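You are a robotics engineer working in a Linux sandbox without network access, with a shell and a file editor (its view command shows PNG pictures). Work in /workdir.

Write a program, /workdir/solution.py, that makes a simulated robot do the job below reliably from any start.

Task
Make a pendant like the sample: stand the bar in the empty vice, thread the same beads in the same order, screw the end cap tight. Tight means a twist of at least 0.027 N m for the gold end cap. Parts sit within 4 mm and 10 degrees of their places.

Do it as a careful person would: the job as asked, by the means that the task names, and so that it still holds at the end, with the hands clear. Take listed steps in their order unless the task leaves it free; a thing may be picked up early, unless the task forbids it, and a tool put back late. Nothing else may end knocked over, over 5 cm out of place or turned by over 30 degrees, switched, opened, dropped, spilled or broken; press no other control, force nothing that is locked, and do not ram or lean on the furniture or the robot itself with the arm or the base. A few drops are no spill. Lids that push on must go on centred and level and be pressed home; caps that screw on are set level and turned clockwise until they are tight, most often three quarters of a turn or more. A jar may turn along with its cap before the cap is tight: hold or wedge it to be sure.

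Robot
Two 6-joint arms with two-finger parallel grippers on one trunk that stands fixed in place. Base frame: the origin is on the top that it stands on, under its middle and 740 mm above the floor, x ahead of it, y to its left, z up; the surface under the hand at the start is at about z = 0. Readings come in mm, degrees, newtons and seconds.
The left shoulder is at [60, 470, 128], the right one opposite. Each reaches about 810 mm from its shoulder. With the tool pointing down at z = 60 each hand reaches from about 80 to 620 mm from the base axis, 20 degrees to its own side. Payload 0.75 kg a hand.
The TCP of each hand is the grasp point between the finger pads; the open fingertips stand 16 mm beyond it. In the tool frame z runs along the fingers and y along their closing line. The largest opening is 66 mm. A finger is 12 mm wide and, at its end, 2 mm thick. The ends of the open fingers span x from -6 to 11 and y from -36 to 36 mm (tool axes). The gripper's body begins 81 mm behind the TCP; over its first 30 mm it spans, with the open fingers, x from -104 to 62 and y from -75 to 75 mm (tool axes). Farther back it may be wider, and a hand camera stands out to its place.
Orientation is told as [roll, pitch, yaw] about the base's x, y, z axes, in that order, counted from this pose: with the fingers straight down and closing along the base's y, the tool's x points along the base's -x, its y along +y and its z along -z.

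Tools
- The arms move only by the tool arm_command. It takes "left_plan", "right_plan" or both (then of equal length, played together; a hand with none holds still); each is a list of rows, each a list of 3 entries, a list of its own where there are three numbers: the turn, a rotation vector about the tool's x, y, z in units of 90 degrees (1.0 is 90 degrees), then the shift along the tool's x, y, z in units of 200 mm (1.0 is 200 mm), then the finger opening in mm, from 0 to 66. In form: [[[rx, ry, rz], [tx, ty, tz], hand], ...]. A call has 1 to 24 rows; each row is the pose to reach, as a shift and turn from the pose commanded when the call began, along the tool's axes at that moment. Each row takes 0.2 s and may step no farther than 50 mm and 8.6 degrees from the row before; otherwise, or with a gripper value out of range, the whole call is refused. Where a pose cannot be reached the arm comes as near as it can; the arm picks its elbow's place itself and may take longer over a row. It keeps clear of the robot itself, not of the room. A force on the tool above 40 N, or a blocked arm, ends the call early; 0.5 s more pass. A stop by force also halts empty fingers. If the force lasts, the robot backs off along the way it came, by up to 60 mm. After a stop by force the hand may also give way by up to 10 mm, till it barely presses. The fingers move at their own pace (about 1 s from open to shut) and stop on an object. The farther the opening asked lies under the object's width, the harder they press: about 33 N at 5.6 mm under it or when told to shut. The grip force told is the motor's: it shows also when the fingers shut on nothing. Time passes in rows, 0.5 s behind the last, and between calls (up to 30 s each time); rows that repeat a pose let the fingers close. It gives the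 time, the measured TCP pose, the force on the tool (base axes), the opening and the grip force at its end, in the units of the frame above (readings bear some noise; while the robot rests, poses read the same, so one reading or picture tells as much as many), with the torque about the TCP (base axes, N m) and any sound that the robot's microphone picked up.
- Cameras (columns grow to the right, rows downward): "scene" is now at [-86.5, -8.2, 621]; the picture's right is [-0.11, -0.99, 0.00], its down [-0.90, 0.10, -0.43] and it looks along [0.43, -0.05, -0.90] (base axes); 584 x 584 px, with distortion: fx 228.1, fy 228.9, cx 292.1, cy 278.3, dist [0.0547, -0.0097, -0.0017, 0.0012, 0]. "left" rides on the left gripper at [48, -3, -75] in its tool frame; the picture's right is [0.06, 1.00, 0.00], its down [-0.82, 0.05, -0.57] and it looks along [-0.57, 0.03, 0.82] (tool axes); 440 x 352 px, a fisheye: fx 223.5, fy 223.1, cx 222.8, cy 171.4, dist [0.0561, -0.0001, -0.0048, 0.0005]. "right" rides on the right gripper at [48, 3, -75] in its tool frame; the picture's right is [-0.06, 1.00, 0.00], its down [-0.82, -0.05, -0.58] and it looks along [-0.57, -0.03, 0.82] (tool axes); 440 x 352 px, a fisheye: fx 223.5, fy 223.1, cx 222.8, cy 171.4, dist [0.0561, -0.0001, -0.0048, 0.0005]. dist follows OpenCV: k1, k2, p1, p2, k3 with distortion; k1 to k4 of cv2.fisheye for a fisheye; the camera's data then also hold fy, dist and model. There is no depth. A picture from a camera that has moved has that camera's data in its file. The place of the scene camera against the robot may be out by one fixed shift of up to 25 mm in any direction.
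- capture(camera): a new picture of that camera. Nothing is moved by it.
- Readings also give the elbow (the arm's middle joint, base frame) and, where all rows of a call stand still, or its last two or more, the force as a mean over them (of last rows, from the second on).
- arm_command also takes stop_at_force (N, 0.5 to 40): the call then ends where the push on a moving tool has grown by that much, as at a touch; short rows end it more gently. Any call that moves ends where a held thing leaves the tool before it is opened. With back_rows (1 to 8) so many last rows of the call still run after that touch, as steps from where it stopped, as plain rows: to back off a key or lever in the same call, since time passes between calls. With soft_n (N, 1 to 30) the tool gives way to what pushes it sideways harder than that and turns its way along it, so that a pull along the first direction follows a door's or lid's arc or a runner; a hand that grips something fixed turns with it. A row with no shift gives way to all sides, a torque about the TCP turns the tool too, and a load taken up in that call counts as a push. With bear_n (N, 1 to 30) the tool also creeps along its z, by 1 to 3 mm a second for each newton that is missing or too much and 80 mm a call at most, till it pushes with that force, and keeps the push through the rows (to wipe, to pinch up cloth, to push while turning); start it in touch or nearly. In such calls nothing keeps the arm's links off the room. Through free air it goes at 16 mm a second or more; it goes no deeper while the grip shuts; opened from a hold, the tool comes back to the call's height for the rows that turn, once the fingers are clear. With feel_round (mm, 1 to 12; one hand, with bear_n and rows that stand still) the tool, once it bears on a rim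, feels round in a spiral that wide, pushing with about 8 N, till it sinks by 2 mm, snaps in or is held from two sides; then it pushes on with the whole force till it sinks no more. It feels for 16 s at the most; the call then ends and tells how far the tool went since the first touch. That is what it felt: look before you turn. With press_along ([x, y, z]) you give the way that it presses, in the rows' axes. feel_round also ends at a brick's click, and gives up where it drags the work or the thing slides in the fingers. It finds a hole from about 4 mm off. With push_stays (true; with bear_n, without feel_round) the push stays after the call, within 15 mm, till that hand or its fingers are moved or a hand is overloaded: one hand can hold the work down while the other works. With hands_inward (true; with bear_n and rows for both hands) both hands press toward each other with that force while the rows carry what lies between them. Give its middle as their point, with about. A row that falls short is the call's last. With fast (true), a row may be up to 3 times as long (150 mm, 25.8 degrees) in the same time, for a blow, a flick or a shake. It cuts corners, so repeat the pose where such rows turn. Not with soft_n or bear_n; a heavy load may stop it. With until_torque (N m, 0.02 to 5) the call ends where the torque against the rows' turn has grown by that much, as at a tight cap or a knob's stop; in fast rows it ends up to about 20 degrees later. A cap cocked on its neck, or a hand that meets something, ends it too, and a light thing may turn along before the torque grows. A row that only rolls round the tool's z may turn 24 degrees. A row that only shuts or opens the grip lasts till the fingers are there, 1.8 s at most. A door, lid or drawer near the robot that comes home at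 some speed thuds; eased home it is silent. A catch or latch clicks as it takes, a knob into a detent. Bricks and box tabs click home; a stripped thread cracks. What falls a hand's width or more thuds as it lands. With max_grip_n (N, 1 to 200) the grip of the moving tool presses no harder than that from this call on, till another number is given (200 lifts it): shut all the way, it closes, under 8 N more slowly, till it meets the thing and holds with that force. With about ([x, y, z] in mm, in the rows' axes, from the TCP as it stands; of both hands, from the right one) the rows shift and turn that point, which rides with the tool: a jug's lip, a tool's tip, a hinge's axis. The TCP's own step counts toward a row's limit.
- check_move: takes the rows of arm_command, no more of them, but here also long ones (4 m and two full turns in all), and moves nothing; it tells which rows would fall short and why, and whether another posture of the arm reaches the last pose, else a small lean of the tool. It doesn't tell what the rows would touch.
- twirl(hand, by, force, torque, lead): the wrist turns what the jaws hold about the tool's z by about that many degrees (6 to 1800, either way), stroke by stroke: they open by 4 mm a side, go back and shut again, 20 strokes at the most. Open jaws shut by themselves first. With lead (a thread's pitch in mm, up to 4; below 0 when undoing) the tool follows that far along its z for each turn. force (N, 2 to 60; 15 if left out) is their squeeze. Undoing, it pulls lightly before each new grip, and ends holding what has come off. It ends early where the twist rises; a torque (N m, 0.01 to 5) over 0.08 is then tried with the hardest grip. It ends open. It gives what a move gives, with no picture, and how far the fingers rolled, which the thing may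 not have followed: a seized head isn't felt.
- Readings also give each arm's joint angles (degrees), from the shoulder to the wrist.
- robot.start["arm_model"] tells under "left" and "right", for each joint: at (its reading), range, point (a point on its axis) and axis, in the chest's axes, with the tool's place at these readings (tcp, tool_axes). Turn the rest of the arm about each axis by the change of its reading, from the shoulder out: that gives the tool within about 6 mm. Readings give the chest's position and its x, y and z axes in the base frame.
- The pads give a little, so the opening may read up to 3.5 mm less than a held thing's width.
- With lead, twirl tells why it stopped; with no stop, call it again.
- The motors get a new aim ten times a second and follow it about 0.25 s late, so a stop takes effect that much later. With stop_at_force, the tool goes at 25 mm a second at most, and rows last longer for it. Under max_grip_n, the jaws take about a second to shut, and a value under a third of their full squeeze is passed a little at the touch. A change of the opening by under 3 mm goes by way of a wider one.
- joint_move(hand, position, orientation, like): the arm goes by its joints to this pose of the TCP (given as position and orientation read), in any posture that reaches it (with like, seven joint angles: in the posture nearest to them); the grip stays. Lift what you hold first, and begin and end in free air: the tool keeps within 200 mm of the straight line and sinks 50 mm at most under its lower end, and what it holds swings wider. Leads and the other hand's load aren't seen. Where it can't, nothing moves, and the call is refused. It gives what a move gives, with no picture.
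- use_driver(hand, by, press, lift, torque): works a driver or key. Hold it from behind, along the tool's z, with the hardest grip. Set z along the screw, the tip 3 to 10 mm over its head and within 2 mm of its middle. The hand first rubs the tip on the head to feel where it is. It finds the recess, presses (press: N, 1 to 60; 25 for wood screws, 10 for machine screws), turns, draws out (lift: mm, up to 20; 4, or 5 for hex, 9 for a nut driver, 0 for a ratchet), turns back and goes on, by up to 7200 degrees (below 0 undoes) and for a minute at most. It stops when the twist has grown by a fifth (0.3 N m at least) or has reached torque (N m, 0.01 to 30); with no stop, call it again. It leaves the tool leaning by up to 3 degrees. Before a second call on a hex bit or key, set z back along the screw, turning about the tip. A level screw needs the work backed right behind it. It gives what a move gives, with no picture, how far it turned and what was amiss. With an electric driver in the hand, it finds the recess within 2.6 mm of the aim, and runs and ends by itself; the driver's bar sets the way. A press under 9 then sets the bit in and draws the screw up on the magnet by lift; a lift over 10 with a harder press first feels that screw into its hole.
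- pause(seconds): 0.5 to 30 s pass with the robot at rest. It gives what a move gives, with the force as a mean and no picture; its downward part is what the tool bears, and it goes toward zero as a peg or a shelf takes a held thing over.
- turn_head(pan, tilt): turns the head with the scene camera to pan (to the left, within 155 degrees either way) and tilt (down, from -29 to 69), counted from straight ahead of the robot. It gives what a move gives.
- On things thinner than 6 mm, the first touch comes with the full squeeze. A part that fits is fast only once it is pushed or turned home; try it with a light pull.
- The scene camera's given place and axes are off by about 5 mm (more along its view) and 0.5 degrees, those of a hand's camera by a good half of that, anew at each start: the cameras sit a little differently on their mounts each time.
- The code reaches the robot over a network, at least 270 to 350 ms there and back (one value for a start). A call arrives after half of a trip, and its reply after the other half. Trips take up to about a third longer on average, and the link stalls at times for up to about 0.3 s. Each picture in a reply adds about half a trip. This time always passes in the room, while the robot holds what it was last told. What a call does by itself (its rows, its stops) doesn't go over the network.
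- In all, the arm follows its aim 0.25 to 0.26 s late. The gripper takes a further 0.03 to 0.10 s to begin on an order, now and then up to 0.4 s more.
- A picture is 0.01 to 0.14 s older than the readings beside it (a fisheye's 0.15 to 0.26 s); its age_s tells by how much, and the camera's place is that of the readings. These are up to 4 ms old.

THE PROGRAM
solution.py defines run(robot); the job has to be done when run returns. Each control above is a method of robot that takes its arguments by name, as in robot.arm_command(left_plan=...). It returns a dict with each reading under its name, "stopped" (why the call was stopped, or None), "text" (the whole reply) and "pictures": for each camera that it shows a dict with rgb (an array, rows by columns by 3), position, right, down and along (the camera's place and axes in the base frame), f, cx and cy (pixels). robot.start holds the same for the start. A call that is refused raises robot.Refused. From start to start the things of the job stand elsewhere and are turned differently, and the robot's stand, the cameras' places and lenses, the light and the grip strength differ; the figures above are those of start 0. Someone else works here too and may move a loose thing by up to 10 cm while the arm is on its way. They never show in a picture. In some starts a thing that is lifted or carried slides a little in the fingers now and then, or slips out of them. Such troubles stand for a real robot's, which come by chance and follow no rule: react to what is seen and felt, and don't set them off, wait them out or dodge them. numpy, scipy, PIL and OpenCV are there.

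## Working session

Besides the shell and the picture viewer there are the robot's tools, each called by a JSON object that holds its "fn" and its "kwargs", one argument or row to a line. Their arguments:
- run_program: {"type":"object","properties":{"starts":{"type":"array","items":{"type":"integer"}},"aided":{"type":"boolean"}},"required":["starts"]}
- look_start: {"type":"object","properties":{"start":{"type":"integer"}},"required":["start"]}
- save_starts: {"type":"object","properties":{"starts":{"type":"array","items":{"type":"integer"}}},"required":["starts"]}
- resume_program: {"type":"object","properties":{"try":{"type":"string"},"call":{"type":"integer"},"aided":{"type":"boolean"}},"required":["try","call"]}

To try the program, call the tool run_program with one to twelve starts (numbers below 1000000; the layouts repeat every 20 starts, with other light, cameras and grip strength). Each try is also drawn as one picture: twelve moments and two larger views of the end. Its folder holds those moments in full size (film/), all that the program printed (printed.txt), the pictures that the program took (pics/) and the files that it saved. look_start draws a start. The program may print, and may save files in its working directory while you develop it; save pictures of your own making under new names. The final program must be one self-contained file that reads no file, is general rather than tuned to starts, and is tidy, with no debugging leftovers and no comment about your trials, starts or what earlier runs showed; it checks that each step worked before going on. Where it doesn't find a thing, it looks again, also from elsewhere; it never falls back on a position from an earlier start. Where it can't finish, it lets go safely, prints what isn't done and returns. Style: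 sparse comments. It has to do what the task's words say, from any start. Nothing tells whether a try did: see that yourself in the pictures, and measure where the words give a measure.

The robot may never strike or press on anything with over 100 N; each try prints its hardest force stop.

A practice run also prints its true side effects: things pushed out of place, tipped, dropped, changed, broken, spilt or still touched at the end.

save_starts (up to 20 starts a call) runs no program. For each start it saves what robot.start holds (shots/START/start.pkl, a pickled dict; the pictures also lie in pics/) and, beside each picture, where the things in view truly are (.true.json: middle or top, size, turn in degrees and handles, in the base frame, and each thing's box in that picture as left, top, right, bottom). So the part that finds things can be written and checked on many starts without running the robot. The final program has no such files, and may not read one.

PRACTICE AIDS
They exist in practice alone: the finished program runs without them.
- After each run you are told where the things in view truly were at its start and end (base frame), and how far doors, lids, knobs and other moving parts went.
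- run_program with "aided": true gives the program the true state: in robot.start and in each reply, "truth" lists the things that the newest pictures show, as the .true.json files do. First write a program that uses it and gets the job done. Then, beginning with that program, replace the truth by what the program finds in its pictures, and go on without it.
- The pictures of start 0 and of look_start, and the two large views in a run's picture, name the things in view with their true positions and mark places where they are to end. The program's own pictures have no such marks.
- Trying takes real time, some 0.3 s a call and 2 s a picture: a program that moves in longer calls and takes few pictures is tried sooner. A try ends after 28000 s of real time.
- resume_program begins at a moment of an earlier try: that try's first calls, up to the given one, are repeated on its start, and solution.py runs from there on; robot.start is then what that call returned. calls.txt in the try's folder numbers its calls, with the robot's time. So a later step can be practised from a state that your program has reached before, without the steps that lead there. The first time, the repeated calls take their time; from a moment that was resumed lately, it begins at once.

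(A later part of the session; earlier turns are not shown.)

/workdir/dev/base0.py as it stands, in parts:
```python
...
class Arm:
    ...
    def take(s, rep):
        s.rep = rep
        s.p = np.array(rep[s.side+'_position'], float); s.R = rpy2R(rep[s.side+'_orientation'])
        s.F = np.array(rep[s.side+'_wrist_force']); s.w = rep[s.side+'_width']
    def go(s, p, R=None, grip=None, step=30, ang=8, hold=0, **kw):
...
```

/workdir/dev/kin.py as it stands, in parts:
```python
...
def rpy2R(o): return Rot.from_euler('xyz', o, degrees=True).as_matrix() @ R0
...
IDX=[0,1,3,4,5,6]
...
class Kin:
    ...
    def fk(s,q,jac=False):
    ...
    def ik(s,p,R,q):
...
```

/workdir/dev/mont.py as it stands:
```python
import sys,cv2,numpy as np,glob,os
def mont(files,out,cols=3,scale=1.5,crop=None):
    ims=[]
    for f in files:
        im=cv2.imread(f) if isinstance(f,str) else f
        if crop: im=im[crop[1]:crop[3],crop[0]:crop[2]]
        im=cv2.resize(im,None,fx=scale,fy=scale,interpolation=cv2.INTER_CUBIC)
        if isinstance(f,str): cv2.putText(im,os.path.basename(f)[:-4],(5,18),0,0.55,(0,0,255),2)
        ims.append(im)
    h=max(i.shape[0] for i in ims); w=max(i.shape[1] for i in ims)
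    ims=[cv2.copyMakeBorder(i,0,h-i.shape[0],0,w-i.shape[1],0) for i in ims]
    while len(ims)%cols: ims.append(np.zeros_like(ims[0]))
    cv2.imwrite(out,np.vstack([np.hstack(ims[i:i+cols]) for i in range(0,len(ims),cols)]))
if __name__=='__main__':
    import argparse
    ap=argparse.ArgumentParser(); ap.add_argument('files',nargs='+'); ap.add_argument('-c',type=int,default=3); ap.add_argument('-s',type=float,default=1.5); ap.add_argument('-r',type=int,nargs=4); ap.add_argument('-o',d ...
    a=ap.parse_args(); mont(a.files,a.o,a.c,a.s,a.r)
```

View /workdir/tmp/m.png

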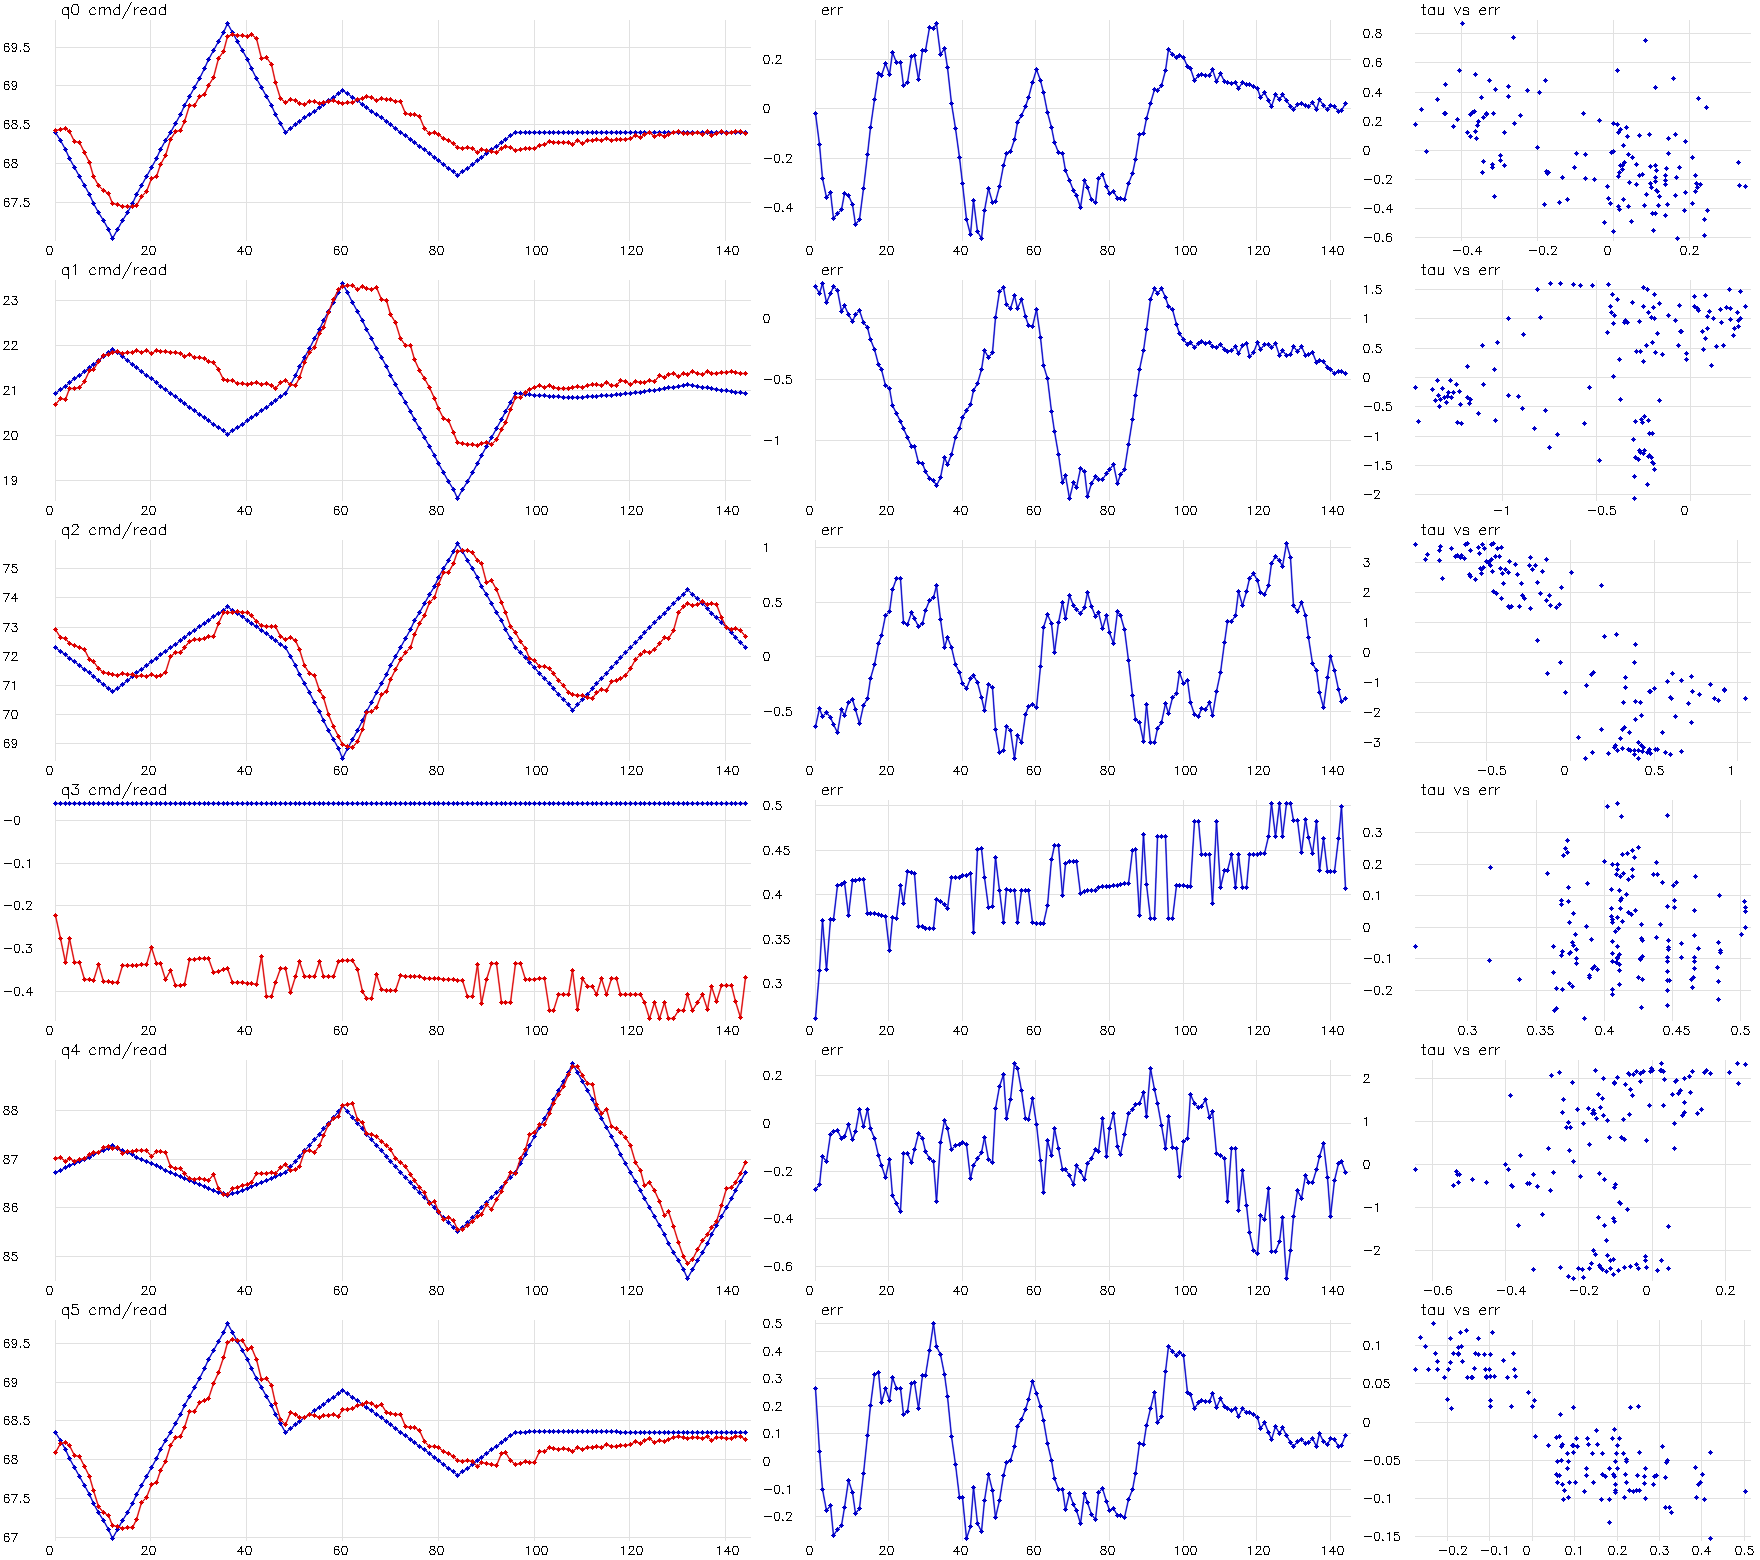

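```bash
cd /workdir; cat dev/kin.py dev/base0.py > solution.py; sed -i 's/^        print(s.side.*$//' solution.py; cat >> solution.py <<'EOF'
def run(robot):
    log=[]
    rng=np.random.default_rng(1)
    c=np.mean([t['centre'] for t in robot.start['truth'] if 'bead' in t['name']],0)
    arms={s:Arm(robot,s) for s in ('left','right')}
    for s,sg in (('left',1),('right',-1)):
        arms[s].go([330,sg*380,250],rpy2R([0,0,0]))
    for s,sg in (('left',1),('right',-1)):
        A=arms[s]; K=Kin(robot.start['arm_model'][s]); n=0
        while n<22:
            p=np.array([rng.uniform(140,400),sg*rng.uniform(-60,260),rng.uniform(145,200)])
            d=c-p
            yaw=np.clip(np.degrees(np.arctan2(d[1],d[0]))+rng.uniform(-30,30),-130,130)
            if sg*yaw>20: continue
            R=rpy2R([rng.uniform(-10,10),rng.uniform(-10,25),yaw])
            w=p-200*R[:,2]
            if np.linalg.norm(w-[60,sg*470,128])>590: continue
            n+=1
            rep=A.go(p,R)
            if 'out of reach' in rep['text'] or rep['stopped']: print(rep['text']); break
            cap=robot.capture(camera=s)
            log.append((s,A.cp.copy(),A.cR.copy(),{k:v for k,v in rep.items() if k not in('pictures','truth')},cap['truth'],cap['pictures'][s]))
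        A.go([330,sg*380,250],rpy2R([0,0,0]))
    pickle.dump((log,robot.start['arm_model']),open('log.pkl','wb'))
EOF
```

```text
(no output)
```

{"fn": "run_program", "kwargs": {
  "starts": [2,10,12],
  "aided": true
}}

```text
start 2: the program ran to its end; ended at 137 s after 92 calls; force stops 0; side effects: none; picture: runs/005_start2/film.png
truly, at the start (base frame, mm): bead vice middle [293.0, 11.0, 24.0], turned 74.0 degrees; pendant bar middle [275.0, 86.0, 57.0], turned -179.0 degrees; silver spacer bead middle [159.0, 5.0, 16.0], turned 11.0 degrees; teal drum bead middle [188.0, -43.0, 18.0], turned -61.0 degrees; purple drum bead middle [206.0, -217.0, 6.0], turned 113.0 degrees; orange drum bead middle [367.0, 168.0, 6.0], turned -39.0 degrees; blue drum bead middle [323.0, -81.0, 7.0], turned -85.0 degrees; silver spacer bead middle [303.0, 103.0, 16.0], turned -148.0 degrees; gold end cap middle [111.0, 86.0, 6.0], turned 97.0 degrees; pink drum bead middle [238.0, -148.0, 18.0], turned 91.0 degrees; beading board middle [236.0, 12.0, 13.0], turned 91.0 degrees; sample pendant middle [196.0, 147.0, 64.0], turned 91.0 degrees; green drum bead middle [189.0, -105.0, 18.0], turned 91.0 degrees
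truly, at the end (base frame, mm): bead vice middle [293.0, 11.0, 24.0], turned 74.0 degrees; pendant bar middle [275.0, 86.0, 57.0], turned -179.0 degrees; silver spacer bead middle [159.0, 5.0, 16.0], turned 11.0 degrees; teal drum bead middle [188.0, -43.0, 18.0], turned -61.0 degrees; purple drum bead middle [206.0, -217.0, 6.0], turned 113.0 degrees; orange drum bead middle [367.0, 168.0, 6.0], turned -39.0 degrees; blue drum bead middle [323.0, -81.0, 7.0], turned -85.0 degrees; silver spacer bead middle [303.0, 103.0, 16.0], turned -148.0 degrees; gold end cap middle [111.0, 86.0, 6.0], turned 97.0 degrees; pink drum bead middle [238.0, -148.0, 18.0], turned 91.0 degrees; sample pendant middle [196.0, 147.0, 64.0], turned 91.0 degrees; green drum bead middle [189.0, -105.0, 18.0], turned 91.0 degrees

start 10: the program ran to its end; ended at 135 s after 92 calls; force stops 0; side effects: none; picture: runs/005_start10/film.png
truly, at the start (base frame, mm): bead vice middle [376.0, 142.0, 12.0], turned 43.0 degrees; pendant bar middle [269.0, 133.0, 57.0], turned 180.0 degrees; silver spacer bead middle [387.0, 79.0, 4.0], turned 177.0 degrees; teal drum bead middle [162.0, -201.0, 6.0], turned -72.0 degrees; purple drum bead middle [187.0, 43.0, 18.0], turned -33.0 degrees; orange drum bead middle [84.0, -5.0, 6.0], turned 170.0 degrees; blue drum bead middle [324.0, -63.0, 6.0], turned -152.0 degrees; silver spacer bead middle [48.0, -131.0, 4.0], turned 162.0 degrees; gold end cap middle [197.0, -106.0, 18.0], turned -103.0 degrees; pink drum bead middle [229.0, -100.0, 18.0], turned 90.0 degrees; sample pendant middle [190.0, 195.0, 64.0], turned 90.0 degrees; green drum bead middle [181.0, -56.0, 18.0], turned 90.0 degrees; beading board middle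 [229.0, 60.0, 13.0], turned 90.0 degrees
truly, at the end (base frame, mm): bead vice middle [376.0, 142.0, 12.0], turned 43.0 degrees; pendant bar middle [269.0, 133.0, 57.0], turned 180.0 degrees; silver spacer bead middle [387.0, 79.0, 4.0], turned 177.0 degrees; teal drum bead middle [162.0, -201.0, 6.0], turned -72.0 degrees; purple drum bead middle [187.0, 43.0, 18.0], turned -33.0 degrees; orange drum bead middle [84.0, -5.0, 6.0], turned 170.0 degrees; blue drum bead middle [324.0, -63.0, 6.0], turned -152.0 degrees; silver spacer bead middle [48.0, -131.0, 4.0], turned 162.0 degrees; gold end cap middle [197.0, -106.0, 18.0], turned -103.0 degrees; sample pendant middle [190.0, 195.0, 64.0], turned 90.0 degrees; pink drum bead middle [229.0, -100.0, 18.0], turned 90.0 degrees; beading board middle [229.0, 60.0, 13.0], turned 90.0 degrees; green drum bead middle [181.0, -56.0, 18.0], turned 90.0 degrees

start 12: the program ran to its end; ended at 122 s after 92 calls; force stops 0; side effects: none; picture: runs/005_start12/film.png
truly, at the start (base frame, mm): bead vice middle [188.0, -17.0, 24.0], turned 137.0 degrees; pendant bar middle [269.0, 33.0, 57.0], turned 180.0 degrees; silver spacer bead middle [282.0, -305.0, 4.0], turned 19.0 degrees; teal drum bead middle [112.0, -241.0, 6.0], turned -76.0 degrees; purple drum bead middle [248.0, -105.0, 18.0], turned 10.0 degrees; orange drum bead middle [165.0, -125.0, 18.0], turned -170.0 degrees; blue drum bead middle [331.0, 19.0, 6.0], turned 54.0 degrees; silver spacer bead middle [166.0, -272.0, 4.0], turned -124.0 degrees; gold end cap middle [331.0, 217.0, 6.0], turned 95.0 degrees; sample pendant middle [190.0, 95.0, 64.0], turned 90.0 degrees; pink drum bead middle [229.0, -200.0, 18.0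], turned 90.0 degrees; beading board middle [229.0, -40.0, 13.0], turned 90.0 degrees; green drum bead middle [181.0, -156.0, 18.0], turned 90.0 degrees
truly, at the end (base frame, mm): bead vice middle [188.0, -17.0, 24.0], turned 137.0 degrees; pendant bar middle [269.0, 33.0, 57.0], turned 180.0 degrees; silver spacer bead middle [282.0, -305.0, 4.0], turned 19.0 degrees; teal drum bead middle [112.0, -241.0, 6.0], turned -76.0 degrees; purple drum bead middle [248.0, -105.0, 18.0], turned 10.0 degrees; orange drum bead middle [165.0, -125.0, 18.0], turned -170.0 degrees; blue drum bead middle [331.0, 19.0, 6.0], turned 54.0 degrees; silver spacer bead middle [166.0, -272.0, 4.0], turned -124.0 degrees; gold end cap middle [331.0, 217.0, 6.0], turned 95.0 degrees; pink drum bead middle [229.0, -200.0, 18.0], turned 90.0 degrees; green drum bead middle [181.0, -156.0, 18.0], turned 90.0 degrees; sample pendant middle [190.0, 95.0, 64.0], turned 90.0 degrees; beading board middle [229.0, -40.0, 13.0], turned 90.0 degrees
```

```bash
cd /workdir; ls runs; ls -la --time-style=full-iso runs/005*/log.pkl; wc runs/005*/printed.txt
```

```text
002_start1
003_start0
004_start1
004_start6
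005_start10
005_start12
005_start2
-rw-r--r-- 1 agent agent 20639150 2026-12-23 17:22:10.235035670 +0000 runs/005_start10/log.pkl
-rw-r--r-- 1 agent agent 20639106 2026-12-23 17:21:59.439036155 +0000 runs/005_start12/log.pkl
-rw-r--r-- 1 agent agent 20639247 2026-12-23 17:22:06.735035827 +0000 runs/005_start2/log.pkl
0 0 0 runs/005_start10/printed.txt
0 0 0 runs/005_start12/printed.txt
0 0 0 runs/005_start2/printed.txt
0 0 0 total
```

```bash
cd /workdir; cat > dev/cam.py <<'EOF'
import numpy as np
def fish(pc,P):
    r=np.hypot(P[...,0],P[...,1]); th=np.arctan2(r,P[...,2]); k=pc['dist']; t2=th*th
    d=th*(1+t2*(k[0]+t2*(k[1]+t2*(k[2]+t2*k[3]))))/np.maximum(r,1e-9)
    return np.stack([pc['f']*d*P[...,0]+pc['cx'],pc['fy']*d*P[...,1]+pc['cy']],-1)
def camR(pc):
    u,_,v=np.linalg.svd(np.array([pc['right'],pc['down'],pc['along']]).T); return u@v
EOF
cat > tmp/a.py <<'EOF'
import sys; sys.path.insert(0,'dev')
from kin import *
from cam import *
import pickle, itertools
from scipy.optimize import least_squares
np.set_printoptions(precision=2,suppress=True,linewidth=200)
C=np.array(list(itertools.product([-.5,.5],repeat=3)))
out={}
for st in (2,10,12):
  log,m=pickle.load(open(f'runs/005_start{st}/log.pkl','rb'))
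  out[st]=[]
  for s,cp,cR,rep,tr,pc in log:
    th=[t for t in tr if 'box' in t and ('bead' in t['name'] or 'cap' in t['name']) and 'board' not in t['name'] and t['tilt']==0 and -30<t['box'][0] and t['box'][2]<470 and -30<t['box'][1] and t['box'][3]<380]
    if len(th)<5: continue
    X=np.array([(C*t['size'])@Rot.from_euler('z',t['yaw'],degrees=True).as_matrix().T+[*t['centre'][:2],sum(t['foot_top_z'])/2] for t in th]); B=np.array([t['box'] for t in th])
    Rc=camR(pc); p=pc['position']
    def res(x):
        R=Rot.from_rotvec(x[3:],degrees=True).as_matrix()@Rc
        uv=fish(pc,(X-p-x[:3])@R); return ((uv.min(1)+uv.max(1))/2-(B[:,:2]+B[:,2:])/2).ravel()
    r=least_squares(res,np.zeros(6))
    q=np.array(rep[s+'_joint angles'])[IDX]
    out[st].append((s,rep,pc['position'],Rc,r.x,X,B,{k:v for k,v in pc.items() if k!='rgb'}))
    if st==2 and len(out[st])%2: print(s,len(th),q,r.x,np.sqrt(np.mean(r.fun**2)).round(2))
  out[st]=(out[st],m)
pickle.dump(out,open('tmp/pnp.pkl','wb'))
EOF
python3 tmp/a.py
```

```text
(no output)
```

```bash
cd /workdir; python3 -c "
import pickle
log,m=pickle.load(open('runs/005_start2/log.pkl','rb'))
print(len(log)); print(log[3][4][:3]); print(log[3][5].keys())
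"; ls runs/005_start2/pics | head
```

```text
44
[{'name': 'bead vice', 'centre': [293.0, 11.0, 24.0], 'size': [60.0, 60.0, 24.0], 'yaw': 74.0, 'tilt': 0, 'foot_top_z': [12.0, 36.0]}, {'name': 'pendant bar', 'centre': [275.0, 86.0, 57.0], 'size': [16.0, 8.0, 85.0], 'yaw': -179.0, 'tilt': 2, 'foot_top_z': [14.0, 99.0]}, {'name': 'silver spacer bead', 'centre': [159.0, 5.0, 16.0], 'size': [11.0, 11.0, 8.0], 'yaw': 11.0, 'tilt': 0, 'foot_top_z': [12.0, 20.0]}]
dict_keys(['position', 'right', 'down', 'along', 'f', 'cx', 'cy', 'fy', 'dist', 'model', 'age_s', 'rgb'])
000_left.json
000_left.png
000_right.json
000_right.png
000_scene.json
000_scene.png
005_left.json
005_left.png
008_left.json
008_left.png
```

```bash
cd /workdir; python3 dev/mont.py $(for s in 2 10 12; do ls runs/005_start$s/pics/*left.png | sed -n '3p;9p'; ls runs/005_start$s/pics/*right.png | sed -n '4p;12p'; done) -c 4 -s 1.1
```

```text
(no output)
```

View /workdir/tmp/m.png

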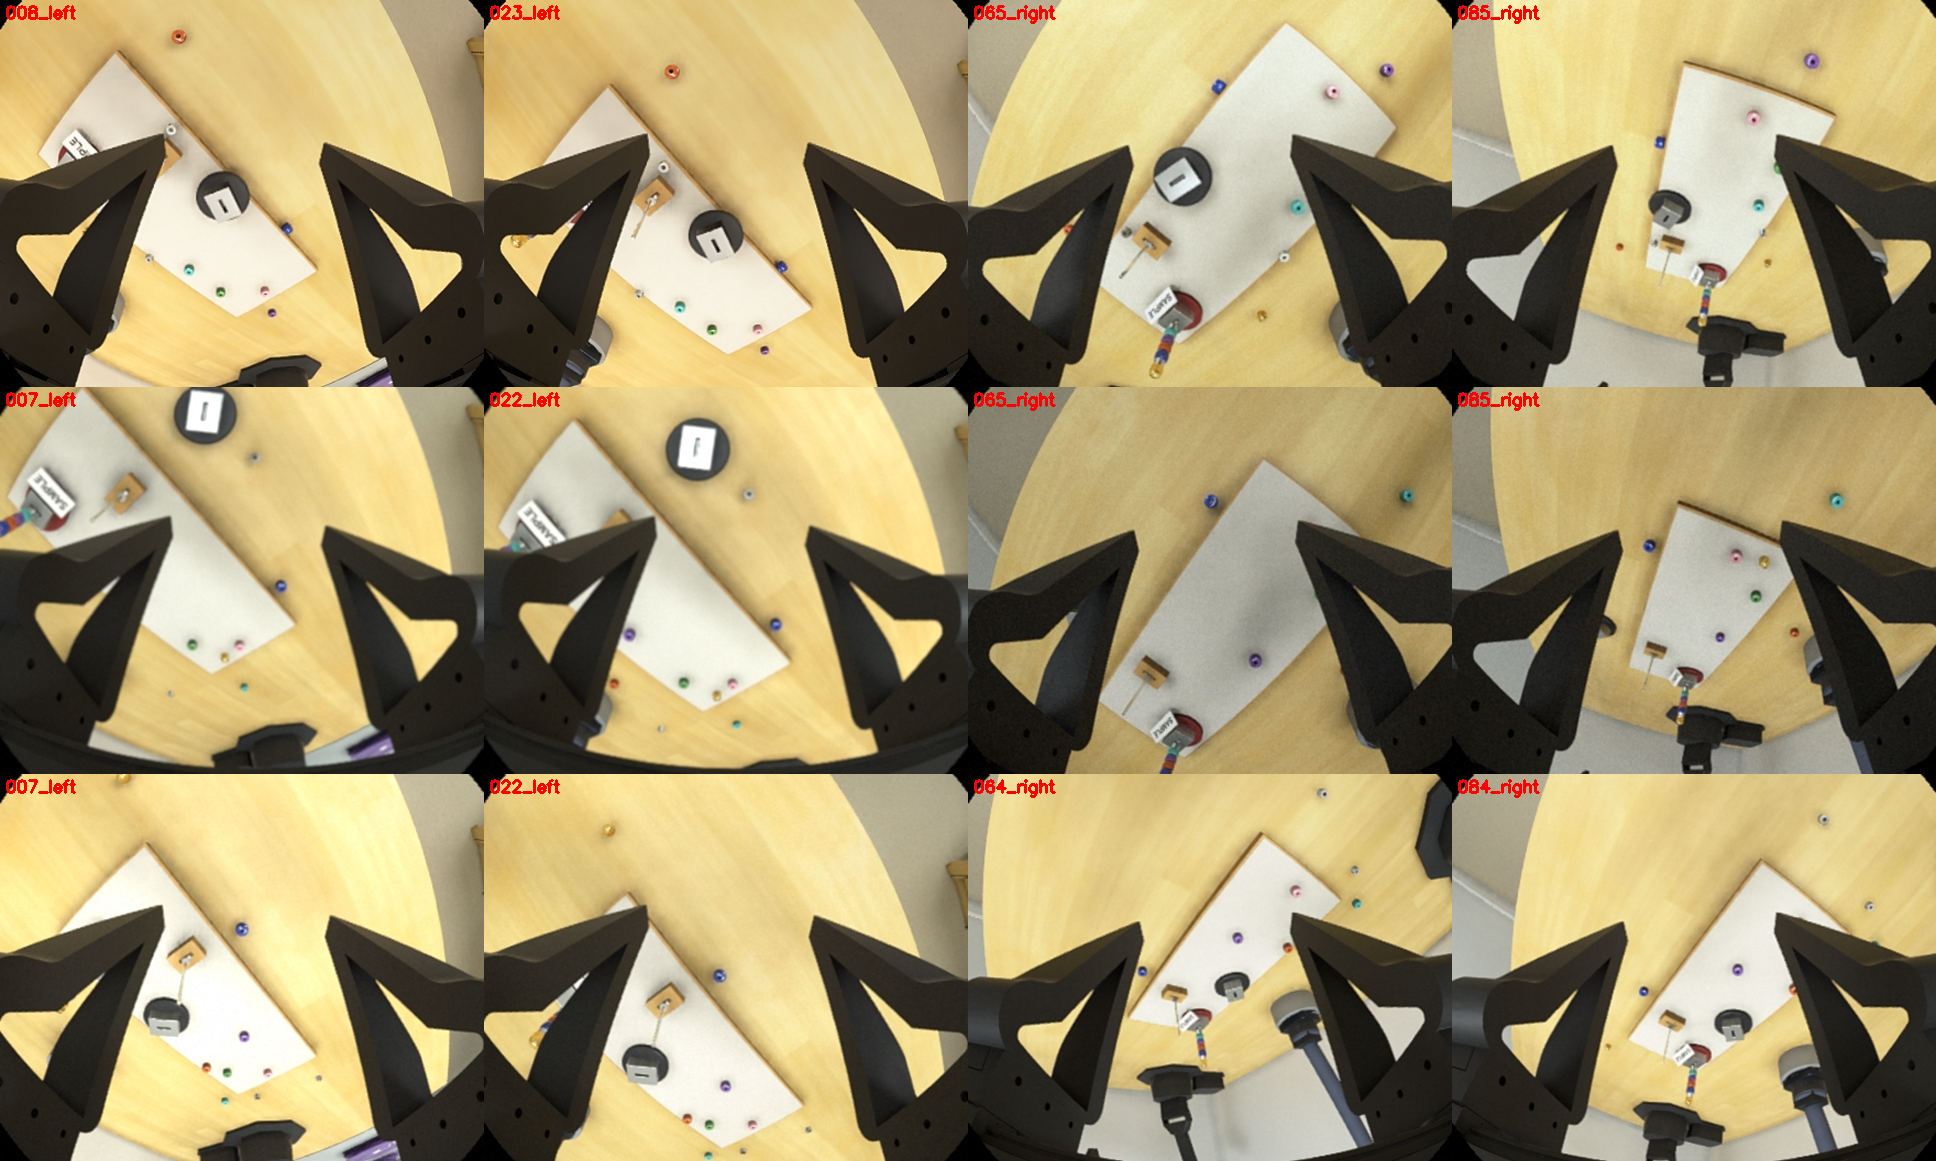

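```bash
cd /workdir; cat > tmp/a.py <<'EOF'
import sys; sys.path.insert(0,'dev')
from kin import *
from cam import *
import pickle, itertools, cv2
from scipy.optimize import least_squares
np.set_printoptions(precision=2,suppress=True,linewidth=200)
HUE={'teal':(150,195),'purple':(250,300),'blue':(210,250),'green':(85,150),'orange':(0,25),'pink':(320,360)}
def blobs(rgb):
    hsv=cv2.cvtColor(cv2.GaussianBlur(rgb,(0,0),0.7).astype(np.float32)/255,cv2.COLOR_RGB2HSV)
    out={}
    for n,(a,b) in HUE.items():
        m=((hsv[...,0]>=a)&(hsv[...,0]<=b)&(hsv[...,1]>(0.5 if n=='orange' else .15 if n=='pink' else .28))&(hsv[...,2]>0.22)).astype(np.uint8)
        m=cv2.morphologyEx(m,cv2.MORPH_CLOSE,np.ones((3,3)))
        out[n]=[]
        for c in cv2.findContours(m,0,1)[0]:
            M=cv2.moments(cv2.convexHull(c))
            if M['m00']>8: out[n].append((M['m10']/M['m00'],M['m01']/M['m00'],M['m00']))
    return out
out={}
for st in (2,10,12):
  log,m=pickle.load(open(f'runs/005_start{st}/log.pkl','rb'))
  T={t['name'].split()[0]:t for l in log for t in l[4] if 'drum' in t['name']}
  out[st]=[]
  for s,cp,cR,rep,tr,pc in log:
    B=blobs(pc['rgb']); Rc=camR(pc); p=pc['position']; obs=[]
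    for n,t in T.items():
        X=np.array([*t['centre'][:2],sum(t['foot_top_z'])/2]); P=(X-p)@Rc; uv=fish(pc,P); a=np.pi*(7*223/np.linalg.norm(P))**2
        c=[(np.hypot(b[0]-uv[0],b[1]-uv[1]),b) for b in B[n] if .5*a<b[2]<1.5*a]
        if c and min(c)[0]<25: obs.append((n,X,np.array(min(c)[1][:2])))
    out[st].append((s,rep,p,Rc,obs,{k:v for k,v in pc.items() if k!='rgb'},cp,cR))
  out[st]=(out[st],m)
  for s in ('left','right'):
    l=[l for l in out[st][0] if l[0]==s][0]; R=rpy2R(l[1][s+'_orientation'])
    print(st,s,R.T@(l[2]-l[1][s+'_position']),Rot.from_matrix(R.T@l[3]).as_euler('xyz',degrees=True),l[5]['f'],l[5]['cx'],l[5]['dist'],[len(l[4]) for l in out[st][0] if l[0]==s])
pickle.dump(out,open('tmp/pnp.pkl','wb'))
EOF
python3 tmp/a.py
cat > tmp/b.py <<'EOF'
import sys; sys.path.insert(0,'dev')
from kin import *
from cam import *
import pickle
from scipy.optimize import least_squares
np.set_printoptions(precision=2,suppress=True,linewidth=200)
out=pickle.load(open('tmp/pnp.pkl','rb'))
for st,(L,m) in out.items():
  for s in ('left','right'):
    K=Kin(m[s]); D=[]
    for l in L:
        if l[0]!=s or not l[4]: continue
        rep=l[1]; R=rpy2R(rep[s+'_orientation']); p=np.array(rep[s+'_position']); q=K.ik(p,R,np.array(rep[s+'_joint angles'])[IDX])
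        _,_,_,P,A=K.fk(q,True)
        # gravity moment of a mass at the hand
        g=np.array([A[j]@np.cross(p-R[:,2]*120-P[j],[0,0,-1.]) for j in range(6)])/300
        D.append((q,g,R.T@(l[2]-p),R.T@l[3],l[4],l[5]))
    names=sorted({o[0] for d in D for o in d[4]})
    def res(x,use):
        x=x*use; r=[]
        for q,g,pt,Rt,obs,pc in D:
            p,R=K.fk(q+x[:6]+x[6:12]*g+x[12:18]*np.tanh(g*100))
            c=p+R@(pt+x[18:21]); Rc=R@Rot.from_rotvec(x[21:24],degrees=True).as_matrix()@Rt
            for n,X,uv in obs: r.append(fish(pc,(X+np.r_[x[24+2*names.index(n):][:2],0]-c)@Rc)-uv)
        return np.r_[np.ravel(r),x[:18]*.05,x[18:21]*.1,x[21:24]*.5,x[24:]*1.5]
    for nm,u in (('none',[0,0,0,0]),('off',[1,0,0,0]),('off+cam',[1,0,0,1]),('off+flex+cam',[1,1,0,1]),('all',[1,1,1,1])):
        use=np.r_[np.repeat(u,6),np.ones(2*len(names))]
        r=least_squares(res,np.zeros(len(use)),args=(use,),loss='soft_l1',f_scale=.5); n=len(r.fun)-len(use)
        print(st,s,nm,'mad %.2f'%(1.48*np.median(np.abs(r.fun[:n]))),r.x[:6],r.x[6:12] if u[1] else '',r.x[12:18] if u[2] else '',r.x[18:24] if u[3] else '')
EOF
python3 tmp/b.py
```

```text
2 left [ 47.54  -2.48 -75.55] [-35.27   0.07  86.67] 223.5 222.8 [ 0.06 -0.   -0.    0.  ] [1, 2, 1, 1, 3, 2, 2, 3, 4, 3, 1, 3, 2, 3, 1, 2, 1, 3, 2, 2, 0, 2]
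2 right [ 46.84   1.87 -74.79] [-35.03  -0.05  93.38] 223.5 222.8 [ 0.06 -0.   -0.    0.  ] [3, 2, 3, 2, 2, 3, 3, 2, 3, 1, 2, 3, 1, 2, 0, 2, 1, 2, 2, 2, 2, 4]
10 left [ 47.76  -1.97 -75.84] [-35.19   0.06  86.63] 223.5 222.8 [ 0.06 -0.   -0.    0.  ] [0, 0, 0, 0, 2, 0, 0, 1, 3, 1, 0, 0, 1, 0, 0, 1, 0, 1, 3, 0, 0, 3]
10 right [ 47.64   1.15 -74.78] [-35.13   0.02  93.35] 223.5 222.8 [ 0.06 -0.   -0.    0.  ] [4, 3, 3, 3, 5, 3, 3, 4, 6, 3, 4, 6, 3, 5, 1, 4, 2, 5, 2, 2, 3, 5]
12 left [ 46.96  -3.01 -75.07] [-34.98   0.1   86.61] 223.5 222.8 [ 0.06 -0.   -0.    0.  ] [0, 1, 0, 1, 2, 0, 0, 3, 0, 2, 0, 0, 2, 0, 1, 0, 2, 2, 0, 2, 1, 0]
12 right [ 47.61   3.89 -74.37] [-35.13  -0.1   93.36] 223.5 222.8 [ 0.06 -0.   -0.    0.  ] [3, 4, 0, 3, 3, 4, 2, 3, 4, 5, 0, 3, 3, 4, 5, 5, 4, 3, 5, 3, 1, 4]
2 left none mad 1.56 [-9.98 -1.01  6.49 -3.02 -5.47  0.05]   
2 left off mad 0.51 [ 0.29 -0.32  0.34 -1.5   0.26 -0.58]   
2 left off+cam mad 0.30 [ 0.23  0.15  0.02 -1.34  0.49 -1.06]   [-1.47  1.7  -0.89 -0.02  0.   -0.04]
2 left off+flex+cam mad 0.24 [ 0.21  0.9  -1.34 -1.34  0.87 -1.07] [-0.   -0.39  0.89  0.88 -0.44 -0.04]  [-1.09  1.23  0.8  -0.09 -0.1  -0.02]
2 left all mad 0.23 [ 0.19  0.46 -0.66 -1.32  0.86 -1.09] [ 0.   -0.39  0.86  1.06 -0.29 -0.03] [-0.    0.46 -0.66 -0.01 -0.01 -3.21] [-1.06  1.16  0.68 -0.11 -0.1  -0.02]
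2 right none mad 1.99 [-0.56  0.81 -3.03 -0.49  1.58 -0.59]   
2 right off mad 0.82 [ 0.24  0.15  0.04  1.36 -1.06 -2.11]   
2 right off+cam mad 0.44 [ 0.26  0.06  0.05  1.21 -0.91 -1.11]   [ 1.67  4.21  2.56  0.47 -0.64 -0.15]
2 right off+flex+cam mad 0.31 [ 0.26 -2.59  0.14  1.19 -1.54 -1.16] [0.   0.91 0.93 4.12 0.82 0.  ]  [-1.4   2.51  6.23  0.07  0.18 -0.1 ]
2 right all mad 0.33 [ 0.28 -1.3   0.04  1.16 -1.56 -1.12] [ 0.    0.93  1.02  3.62  1.41 -0.  ] [ 0.   -1.3   0.04  0.02 -0.04 -0.25] [-1.28  2.62  6.21  0.08  0.13 -0.09]
10 left none mad 3.41 [ 0.12 -0.14 -0.08  0.03  0.16  0.  ]   
10 left off mad 1.04 [-0.8  -0.14 -0.69  3.6  -0.43 -2.4 ]   
10 left off+cam mad 0.31 [-0.83  0.46  0.09  3.78 -1.52 -1.58]   [-0.55 -2.81 -7.05 -0.24  0.1   0.17]
10 left off+flex+cam mad 0.23 [-0.86 -3.51  2.51  3.9  -2.37 -1.61] [ 0.    1.56 -0.98  4.04  4.05 -0.01]  [-0.83 -0.88 -1.43  0.04  0.19  0.09]
10 left all mad 0.23 [-0.88 -2.02  1.    3.94 -2.42 -1.72] [ 0.    1.89 -0.44  7.11  2.95  0.  ] [ 0.   -2.02  1.   -0.18  0.02  0.2 ] [-0.93 -0.17 -1.52  0.2   0.31  0.06]
10 right none mad 3.03 [ 8.88 -5.46 -1.5  -6.45 16.03  8.39]   
10 right off mad 0.44 [-0.21 -0.56  0.96  0.05 -0.15  3.46]   
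10 right off+cam mad 0.31 [-0.19 -0.61  0.89  0.12 -0.04  3.15]   [-1.4  -1.47  2.48 -0.12 -0.04 -0.02]
10 right off+flex+cam mad 0.28 [-0.23 -1.17  1.31  0.14  0.07  3.  ] [ 0.    0.17 -0.42  2.12  1.78  0.06]  [-2.09 -1.59  4.61 -0.14  0.13  0.05]
10 right all mad 0.26 [-0.24 -0.58  0.67  0.15  0.06  3.03] [ 0.    0.17 -0.44  2.66  1.18  0.03] [ 0.   -0.58  0.67 -0.03  0.03  3.12] [-2.09 -1.72  4.51 -0.15  0.13  0.01]
12 left none mad 2.01 [-0.31 -0.6   1.77 -3.62  4.62  0.75]   
12 left off mad 0.47 [-0.12 -0.1  -0.14  1.3  -0.13  2.13]   
12 left off+cam mad 0.25 [-0.12  0.13 -0.37  1.14 -0.04  2.09]   [ 0.26 -0.49  5.23  0.12 -0.91  0.01]
12 left off+flex+cam mad 0.16 [-0.11  0.02 -0.25  0.99 -0.06  2.35] [ 0.    0.04 -0.21  1.63 -1.99  0.  ]  [-0.09 -2.33  4.02  0.01 -0.6   0.06]
12 left all mad 0.13 [-0.1   0.05 -0.1   0.97  0.02  2.34] [ 0.    0.01 -0.35  1.33 -1.29 -0.  ] [ 0.    0.05 -0.1   0.02 -0.04  0.1 ] [-0.04 -2.34  4.13  0.   -0.62  0.06]
12 right none mad 4.21 [-0.18  0.85  1.23 -1.01  1.28 -2.62]   
12 right off mad 0.78 [-1.89 -1.35  1.5   4.14 -0.41  2.55]   
12 right off+cam mad 0.31 [-1.76 -0.69  1.25  4.17 -0.44  2.66]   [ 4.02 -0.83 -4.26 -0.1  -0.23  0.02]
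12 right off+flex+cam mad 0.28 [-1.89 -1.91  2.25  4.26  0.05  2.6 ] [ 0.    0.6  -1.23  3.08  4.36 -0.03]  [ 3.15 -0.66 -0.34 -0.03 -0.04  0.03]
12 right all mad 0.27 [-1.91 -0.92  1.06  4.27  0.14  2.55] [-0.    0.56 -1.19  2.38  3.96 -0.02] [-0.   -0.92  1.07  0.04  0.03 -2.86] [ 3.38 -0.75  0.07 -0.04 -0.09  0.06]
```

```bash
cd /workdir; cat dev/kin.py dev/base0.py > solution.py; sed -i 's/^        print(s.side.*$//' solution.py; cat >> solution.py <<'EOF'
import os
def run(robot):
    print(os.getcwd())
    log=[]; s='right'
    pan=robot.start['head pan, tilt'][0]
    A=Arm(robot,s); K=Kin(robot.start['arm_model'][s]); L=Arm(robot,'left')
    L.go([330,380,250],rpy2R([0,0,0]))
    def rd(rep): return K.ik(np.array(rep[s+'_position']),rpy2R(rep[s+'_orientation']),np.array(rep[s+'_joint angles'])[IDX])
    def goq(qs,tag):
        rows=[]
        for q in qs:
            p,R=K.fk(q); rows.append([list(Rot.from_matrix(A.cR.T@R).as_rotvec(degrees=True)/90),list(A.cR.T@(p-A.cp)/200),66.])
        rep=robot.arm_command(right_plan=rows); A.cp,A.cR=p,R; A.take(rep)
        log.append((tag,np.array(qs),rd(rep),{k:v for k,v in rep.items() if k not in('pictures','truth','text')}))
        return log[-1][2]
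    A.go([230,-40,170],rpy2R([0,0,0]))
    q0=K.ik(A.cp,A.cR,rd(A.rep)); rng=np.random.default_rng(0)
    if abs(pan-1.6)<.05:
        for j in range(5):
            amp=[1,2,2,1.5,1.5][j]
            for d in np.r_[np.linspace(0,1,16),np.linspace(1,-1,31),np.linspace(-1,0,16)]:
                goq([q0+np.eye(6)[j]*amp*d],'j%d'%j)
    elif abs(pan-6.3)<.05:
        for k in range(40):
            goq([q0+rng.uniform(-2,2,6)],'away')
            a=np.array([.6,1.4,1.2,.8,.6,.6])
            n=11
            goq([q0+a*(-1)**(i//2)*(1-(i//2)/n) for i in range(2*n)]+[q0,q0],'dither')
        for k in range(30):
            goq([q0+rng.uniform(-2,2,6)],'away')
            goq([q0],'plain')
            rep=robot.pause(seconds=10); log.append(('pause',np.array([q0]),rd(rep),None))
    elif abs(pan+10.1)<.05:
        A.go([200,-40,125]); q0=K.ik(A.cp,A.cR,rd(A.rep))
        for k in range(24):
            d=np.zeros(6); d[(k//2)%6]=3*(-1)**k
            if k>=12: d=rng.uniform(-2,2,6)
            goq([q0+d],'away'); goq([q0]*3,'back'); log.append(('pic',robot.capture(camera=s)['pictures'][s]))
    else:
        A.go([300,-120,170],rpy2R([0,0,0]))
        L.go([300,100,200],rpy2R([0,0,-90])); L.go([300,60,200],rpy2R([0,-55,-90])); 
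        L.go([300,60,200],rpy2R([0,-65,-90]))
        for yaw,g in ((0,66),(0,14),(90,14),(90,66),(45,14),(-45,14)):
            rep=A.go([300,-120,170],rpy2R([0,0,yaw]),grip=g,hold=4); log.append((rep,robot.capture(camera='left')['pictures']['left']))
        for g in (66,40,24,14,10,3,0):
            rep=A.go([300,-120,170],rpy2R([0,0,0]),grip=g,hold=4); log.append((rep,robot.capture(camera='right')['pictures']['right']))
    pickle.dump((log,robot.start['arm_model']),open('log.pkl','wb'))
EOF
```

```text
(no output)
```

{"fn": "run_program", "kwargs": {
  "starts": [1,6,12,0]
}}

```text
start 1: the program ran to its end; ended at 331 s after 317 calls; force stops 0; side effects: none; picture: runs/006_start1/film.png
truly, at the start (base frame, mm): bead vice middle [183.0, -182.0, 12.0], turned -89.0 degrees; pendant bar middle [269.0, 133.0, 57.0], turned 180.0 degrees; silver spacer bead middle [159.0, 44.0, 16.0], turned 0.0 degrees; teal drum bead middle [350.0, 42.0, 6.0], turned -32.0 degrees; purple drum bead middle [154.0, 1.0, 18.0], turned 143.0 degrees; orange drum bead middle [324.0, -22.0, 6.0], turned -175.0 degrees; blue drum bead middle [440.0, -97.0, 6.0], turned -151.0 degrees; silver spacer bead middle [89.0, -53.0, 4.0], turned 83.0 degrees; gold end cap middle [302.0, -98.0, 18.0], turned 74.0 degrees; pink drum bead middle [229.0, -100.0, 18.0], turned 90.0 degrees; green drum bead middle [181.0, -56.0, 18.0], turned 90.0 degrees; sample pendant middle [190.0, 195.0, 64.0], turned 90.0 degrees
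truly, at the end (base frame, mm): bead vice middle [183.0, -182.0, 12.0], turned -89.0 degrees; pendant bar middle [269.0, 133.0, 57.0], turned 180.0 degrees; silver spacer bead middle [159.0, 44.0, 16.0], turned 0.0 degrees; teal drum bead middle [350.0, 42.0, 6.0], turned -32.0 degrees; purple drum bead middle [154.0, 1.0, 18.0], turned 143.0 degrees; orange drum bead middle [324.0, -22.0, 6.0], turned -175.0 degrees; blue drum bead middle [440.0, -97.0, 6.0], turned -151.0 degrees; silver spacer bead middle [89.0, -53.0, 4.0], turned 83.0 degrees; gold end cap middle [302.0, -98.0, 18.0], turned 74.0 degrees; green drum bead middle [181.0, -56.0, 18.0], turned 90.0 degrees; pink drum bead middle [229.0, -100.0, 18.0], turned 90.0 degrees; beading board middle [229.0, 60.0, 13.0], turned 90.0 degrees; sample pendant middle [190.0, 195.0, 64.0], turned 90.0 degrees
/workdir/runs/006_start1

start 6: the program ran to its end; ended at 661 s after 172 calls; force stops 0; side effects: none; picture: runs/006_start6/film.png
truly, at the start (base frame, mm): bead vice middle [102.0, -219.0, 12.0], turned 165.0 degrees; pendant bar middle [269.0, 33.0, 57.0], turned 180.0 degrees; silver spacer bead middle [274.0, -150.0, 16.0], turned 77.0 degrees; teal drum bead middle [426.0, -69.0, 6.0], turned -13.0 degrees; purple drum bead middle [291.0, -45.0, 18.0], turned 88.0 degrees; orange drum bead middle [107.0, -157.0, 6.0], turned 147.0 degrees; blue drum bead middle [221.0, 187.0, 6.0], turned 18.0 degrees; silver spacer bead middle [85.0, -108.0, 4.0], turned -85.0 degrees; gold end cap middle [307.0, -97.0, 18.0], turned 73.0 degrees; pink drum bead middle [229.0, -200.0, 18.0], turned 90.0 degrees; green drum bead middle [181.0, -156.0, 18.0], turned 90.0 degrees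; beading board middle [229.0, -40.0, 13.0], turned 90.0 degrees
truly, at the end (base frame, mm): bead vice middle [102.0, -219.0, 12.0], turned 165.0 degrees; pendant bar middle [269.0, 33.0, 57.0], turned 180.0 degrees; silver spacer bead middle [274.0, -150.0, 16.0], turned 77.0 degrees; teal drum bead middle [426.0, -69.0, 6.0], turned -13.0 degrees; purple drum bead middle [291.0, -45.0, 18.0], turned 88.0 degrees; orange drum bead middle [107.0, -157.0, 6.0], turned 147.0 degrees; blue drum bead middle [221.0, 187.0, 6.0], turned 18.0 degrees; silver spacer bead middle [85.0, -108.0, 4.0], turned -85.0 degrees; gold end cap middle [307.0, -97.0, 18.0], turned 73.0 degrees; beading board middle [229.0, -40.0, 13.0], turned 90.0 degrees; sample pendant middle [190.0, 95.0, 64.0], turned 90.0 degrees; green drum bead middle [181.0, -156.0, 18.0], turned 90.0 degrees; pink drum bead middle [229.0, -200.0, 18.0], turned 90.0 degrees
/workdir/runs/006_start6

start 12: the program ran to its end; ended at 76 s after 75 calls; force stops 0; side effects: none; picture: runs/006_start12/film.png
truly, at the start (base frame, mm): bead vice middle [188.0, -17.0, 24.0], turned 137.0 degrees; pendant bar middle [269.0, 33.0, 57.0], turned 180.0 degrees; silver spacer bead middle [282.0, -305.0, 4.0], turned 19.0 degrees; teal drum bead middle [112.0, -241.0, 6.0], turned -76.0 degrees; purple drum bead middle [248.0, -105.0, 18.0], turned 10.0 degrees; orange drum bead middle [165.0, -125.0, 18.0], turned -170.0 degrees; blue drum bead middle [331.0, 19.0, 6.0], turned 54.0 degrees; silver spacer bead middle [166.0, -272.0, 4.0], turned -124.0 degrees; gold end cap middle [331.0, 217.0, 6.0], turned 95.0 degrees; sample pendant middle [190.0, 95.0, 64.0], turned 90.0 degrees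; pink drum bead middle [229.0, -200.0, 18.0], turned 90.0 degrees; beading board middle [229.0, -40.0, 13.0], turned 90.0 degrees; green drum bead middle [181.0, -156.0, 18.0], turned 90.0 degrees
truly, at the end (base frame, mm): bead vice middle [188.0, -17.0, 24.0], turned 137.0 degrees; pendant bar middle [269.0, 33.0, 57.0], turned 180.0 degrees; silver spacer bead middle [282.0, -305.0, 4.0], turned 19.0 degrees; teal drum bead middle [112.0, -241.0, 6.0], turned -76.0 degrees; purple drum bead middle [248.0, -105.0, 18.0], turned 10.0 degrees; orange drum bead middle [165.0, -125.0, 18.0], turned -170.0 degrees; blue drum bead middle [331.0, 19.0, 6.0], turned 54.0 degrees; silver spacer bead middle [166.0, -272.0, 4.0], turned -124.0 degrees; gold end cap middle [331.0, 217.0, 6.0], turned 95.0 degrees; beading board middle [229.0, -40.0, 13.0], turned 90.0 degrees; green drum bead middle [181.0, -156.0, 18.0], turned 90.0 degrees; sample pendant middle [190.0, 95.0, 64.0], turned 90.0 degrees; pink drum bead middle [229.0, -200.0, 18.0], turned 90.0 degrees
/workdir/runs/006_start12

start 0: the program ran to its end; ended at 53 s after 32 calls; force stops 0; side effects: none; picture: runs/006_start0/film.png
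truly, at the start (base frame, mm): bead vice middle [162.0, -145.0, 24.0], turned -174.0 degrees; pendant bar middle [181.0, -83.0, 57.0], turned 0.0 degrees; silver spacer bead middle [353.0, 113.0, 4.0], turned -138.0 degrees; teal drum bead middle [129.0, 76.0, 6.0], turned 56.0 degrees; purple drum bead middle [208.0, 12.0, 18.0], turned 43.0 degrees; orange drum bead middle [59.0, 158.0, 6.0], turned -55.0 degrees; blue drum bead middle [426.0, 78.0, 6.0], turned 4.0 degrees; silver spacer bead middle [281.0, 2.0, 16.0], turned 152.0 degrees; gold end cap middle [150.0, 28.0, 18.0], turned 80.0 degrees; green drum bead middle [269.0, 106.0, 18.0], turned -90.0 degrees; pink drum bead middle [221.0, 150.0, 18.0], turned -90.0 degrees; sample pendant middle [260.0, -145.0, 64.0], turned -90.0 degrees; beading board middle [221.0, -10.0, 13.0], turned -90.0 degrees
truly, at the end (base frame, mm): bead vice middle [162.0, -145.0, 24.0], turned -174.0 degrees; pendant bar middle [181.0, -83.0, 57.0], turned 0.0 degrees; silver spacer bead middle [353.0, 113.0, 4.0], turned -138.0 degrees; teal drum bead middle [129.0, 76.0, 6.0], turned 56.0 degrees; purple drum bead middle [208.0, 12.0, 18.0], turned 43.0 degrees; orange drum bead middle [59.0, 158.0, 6.0], turned -55.0 degrees; silver spacer bead middle [281.0, 2.0, 16.0], turned 152.0 degrees; gold end cap middle [150.0, 28.0, 18.0], turned 80.0 degrees; sample pendant middle [260.0, -145.0, 64.0], turned -90.0 degrees; green drum bead middle [269.0, 106.0, 18.0], turned -90.0 degrees; beading board middle [221.0, -10.0, 13.0], turned -90.0 degrees; pink drum bead middle [221.0, 150.0, 18.0], turned -90.0 degrees
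/workdir/runs/006_start0
```

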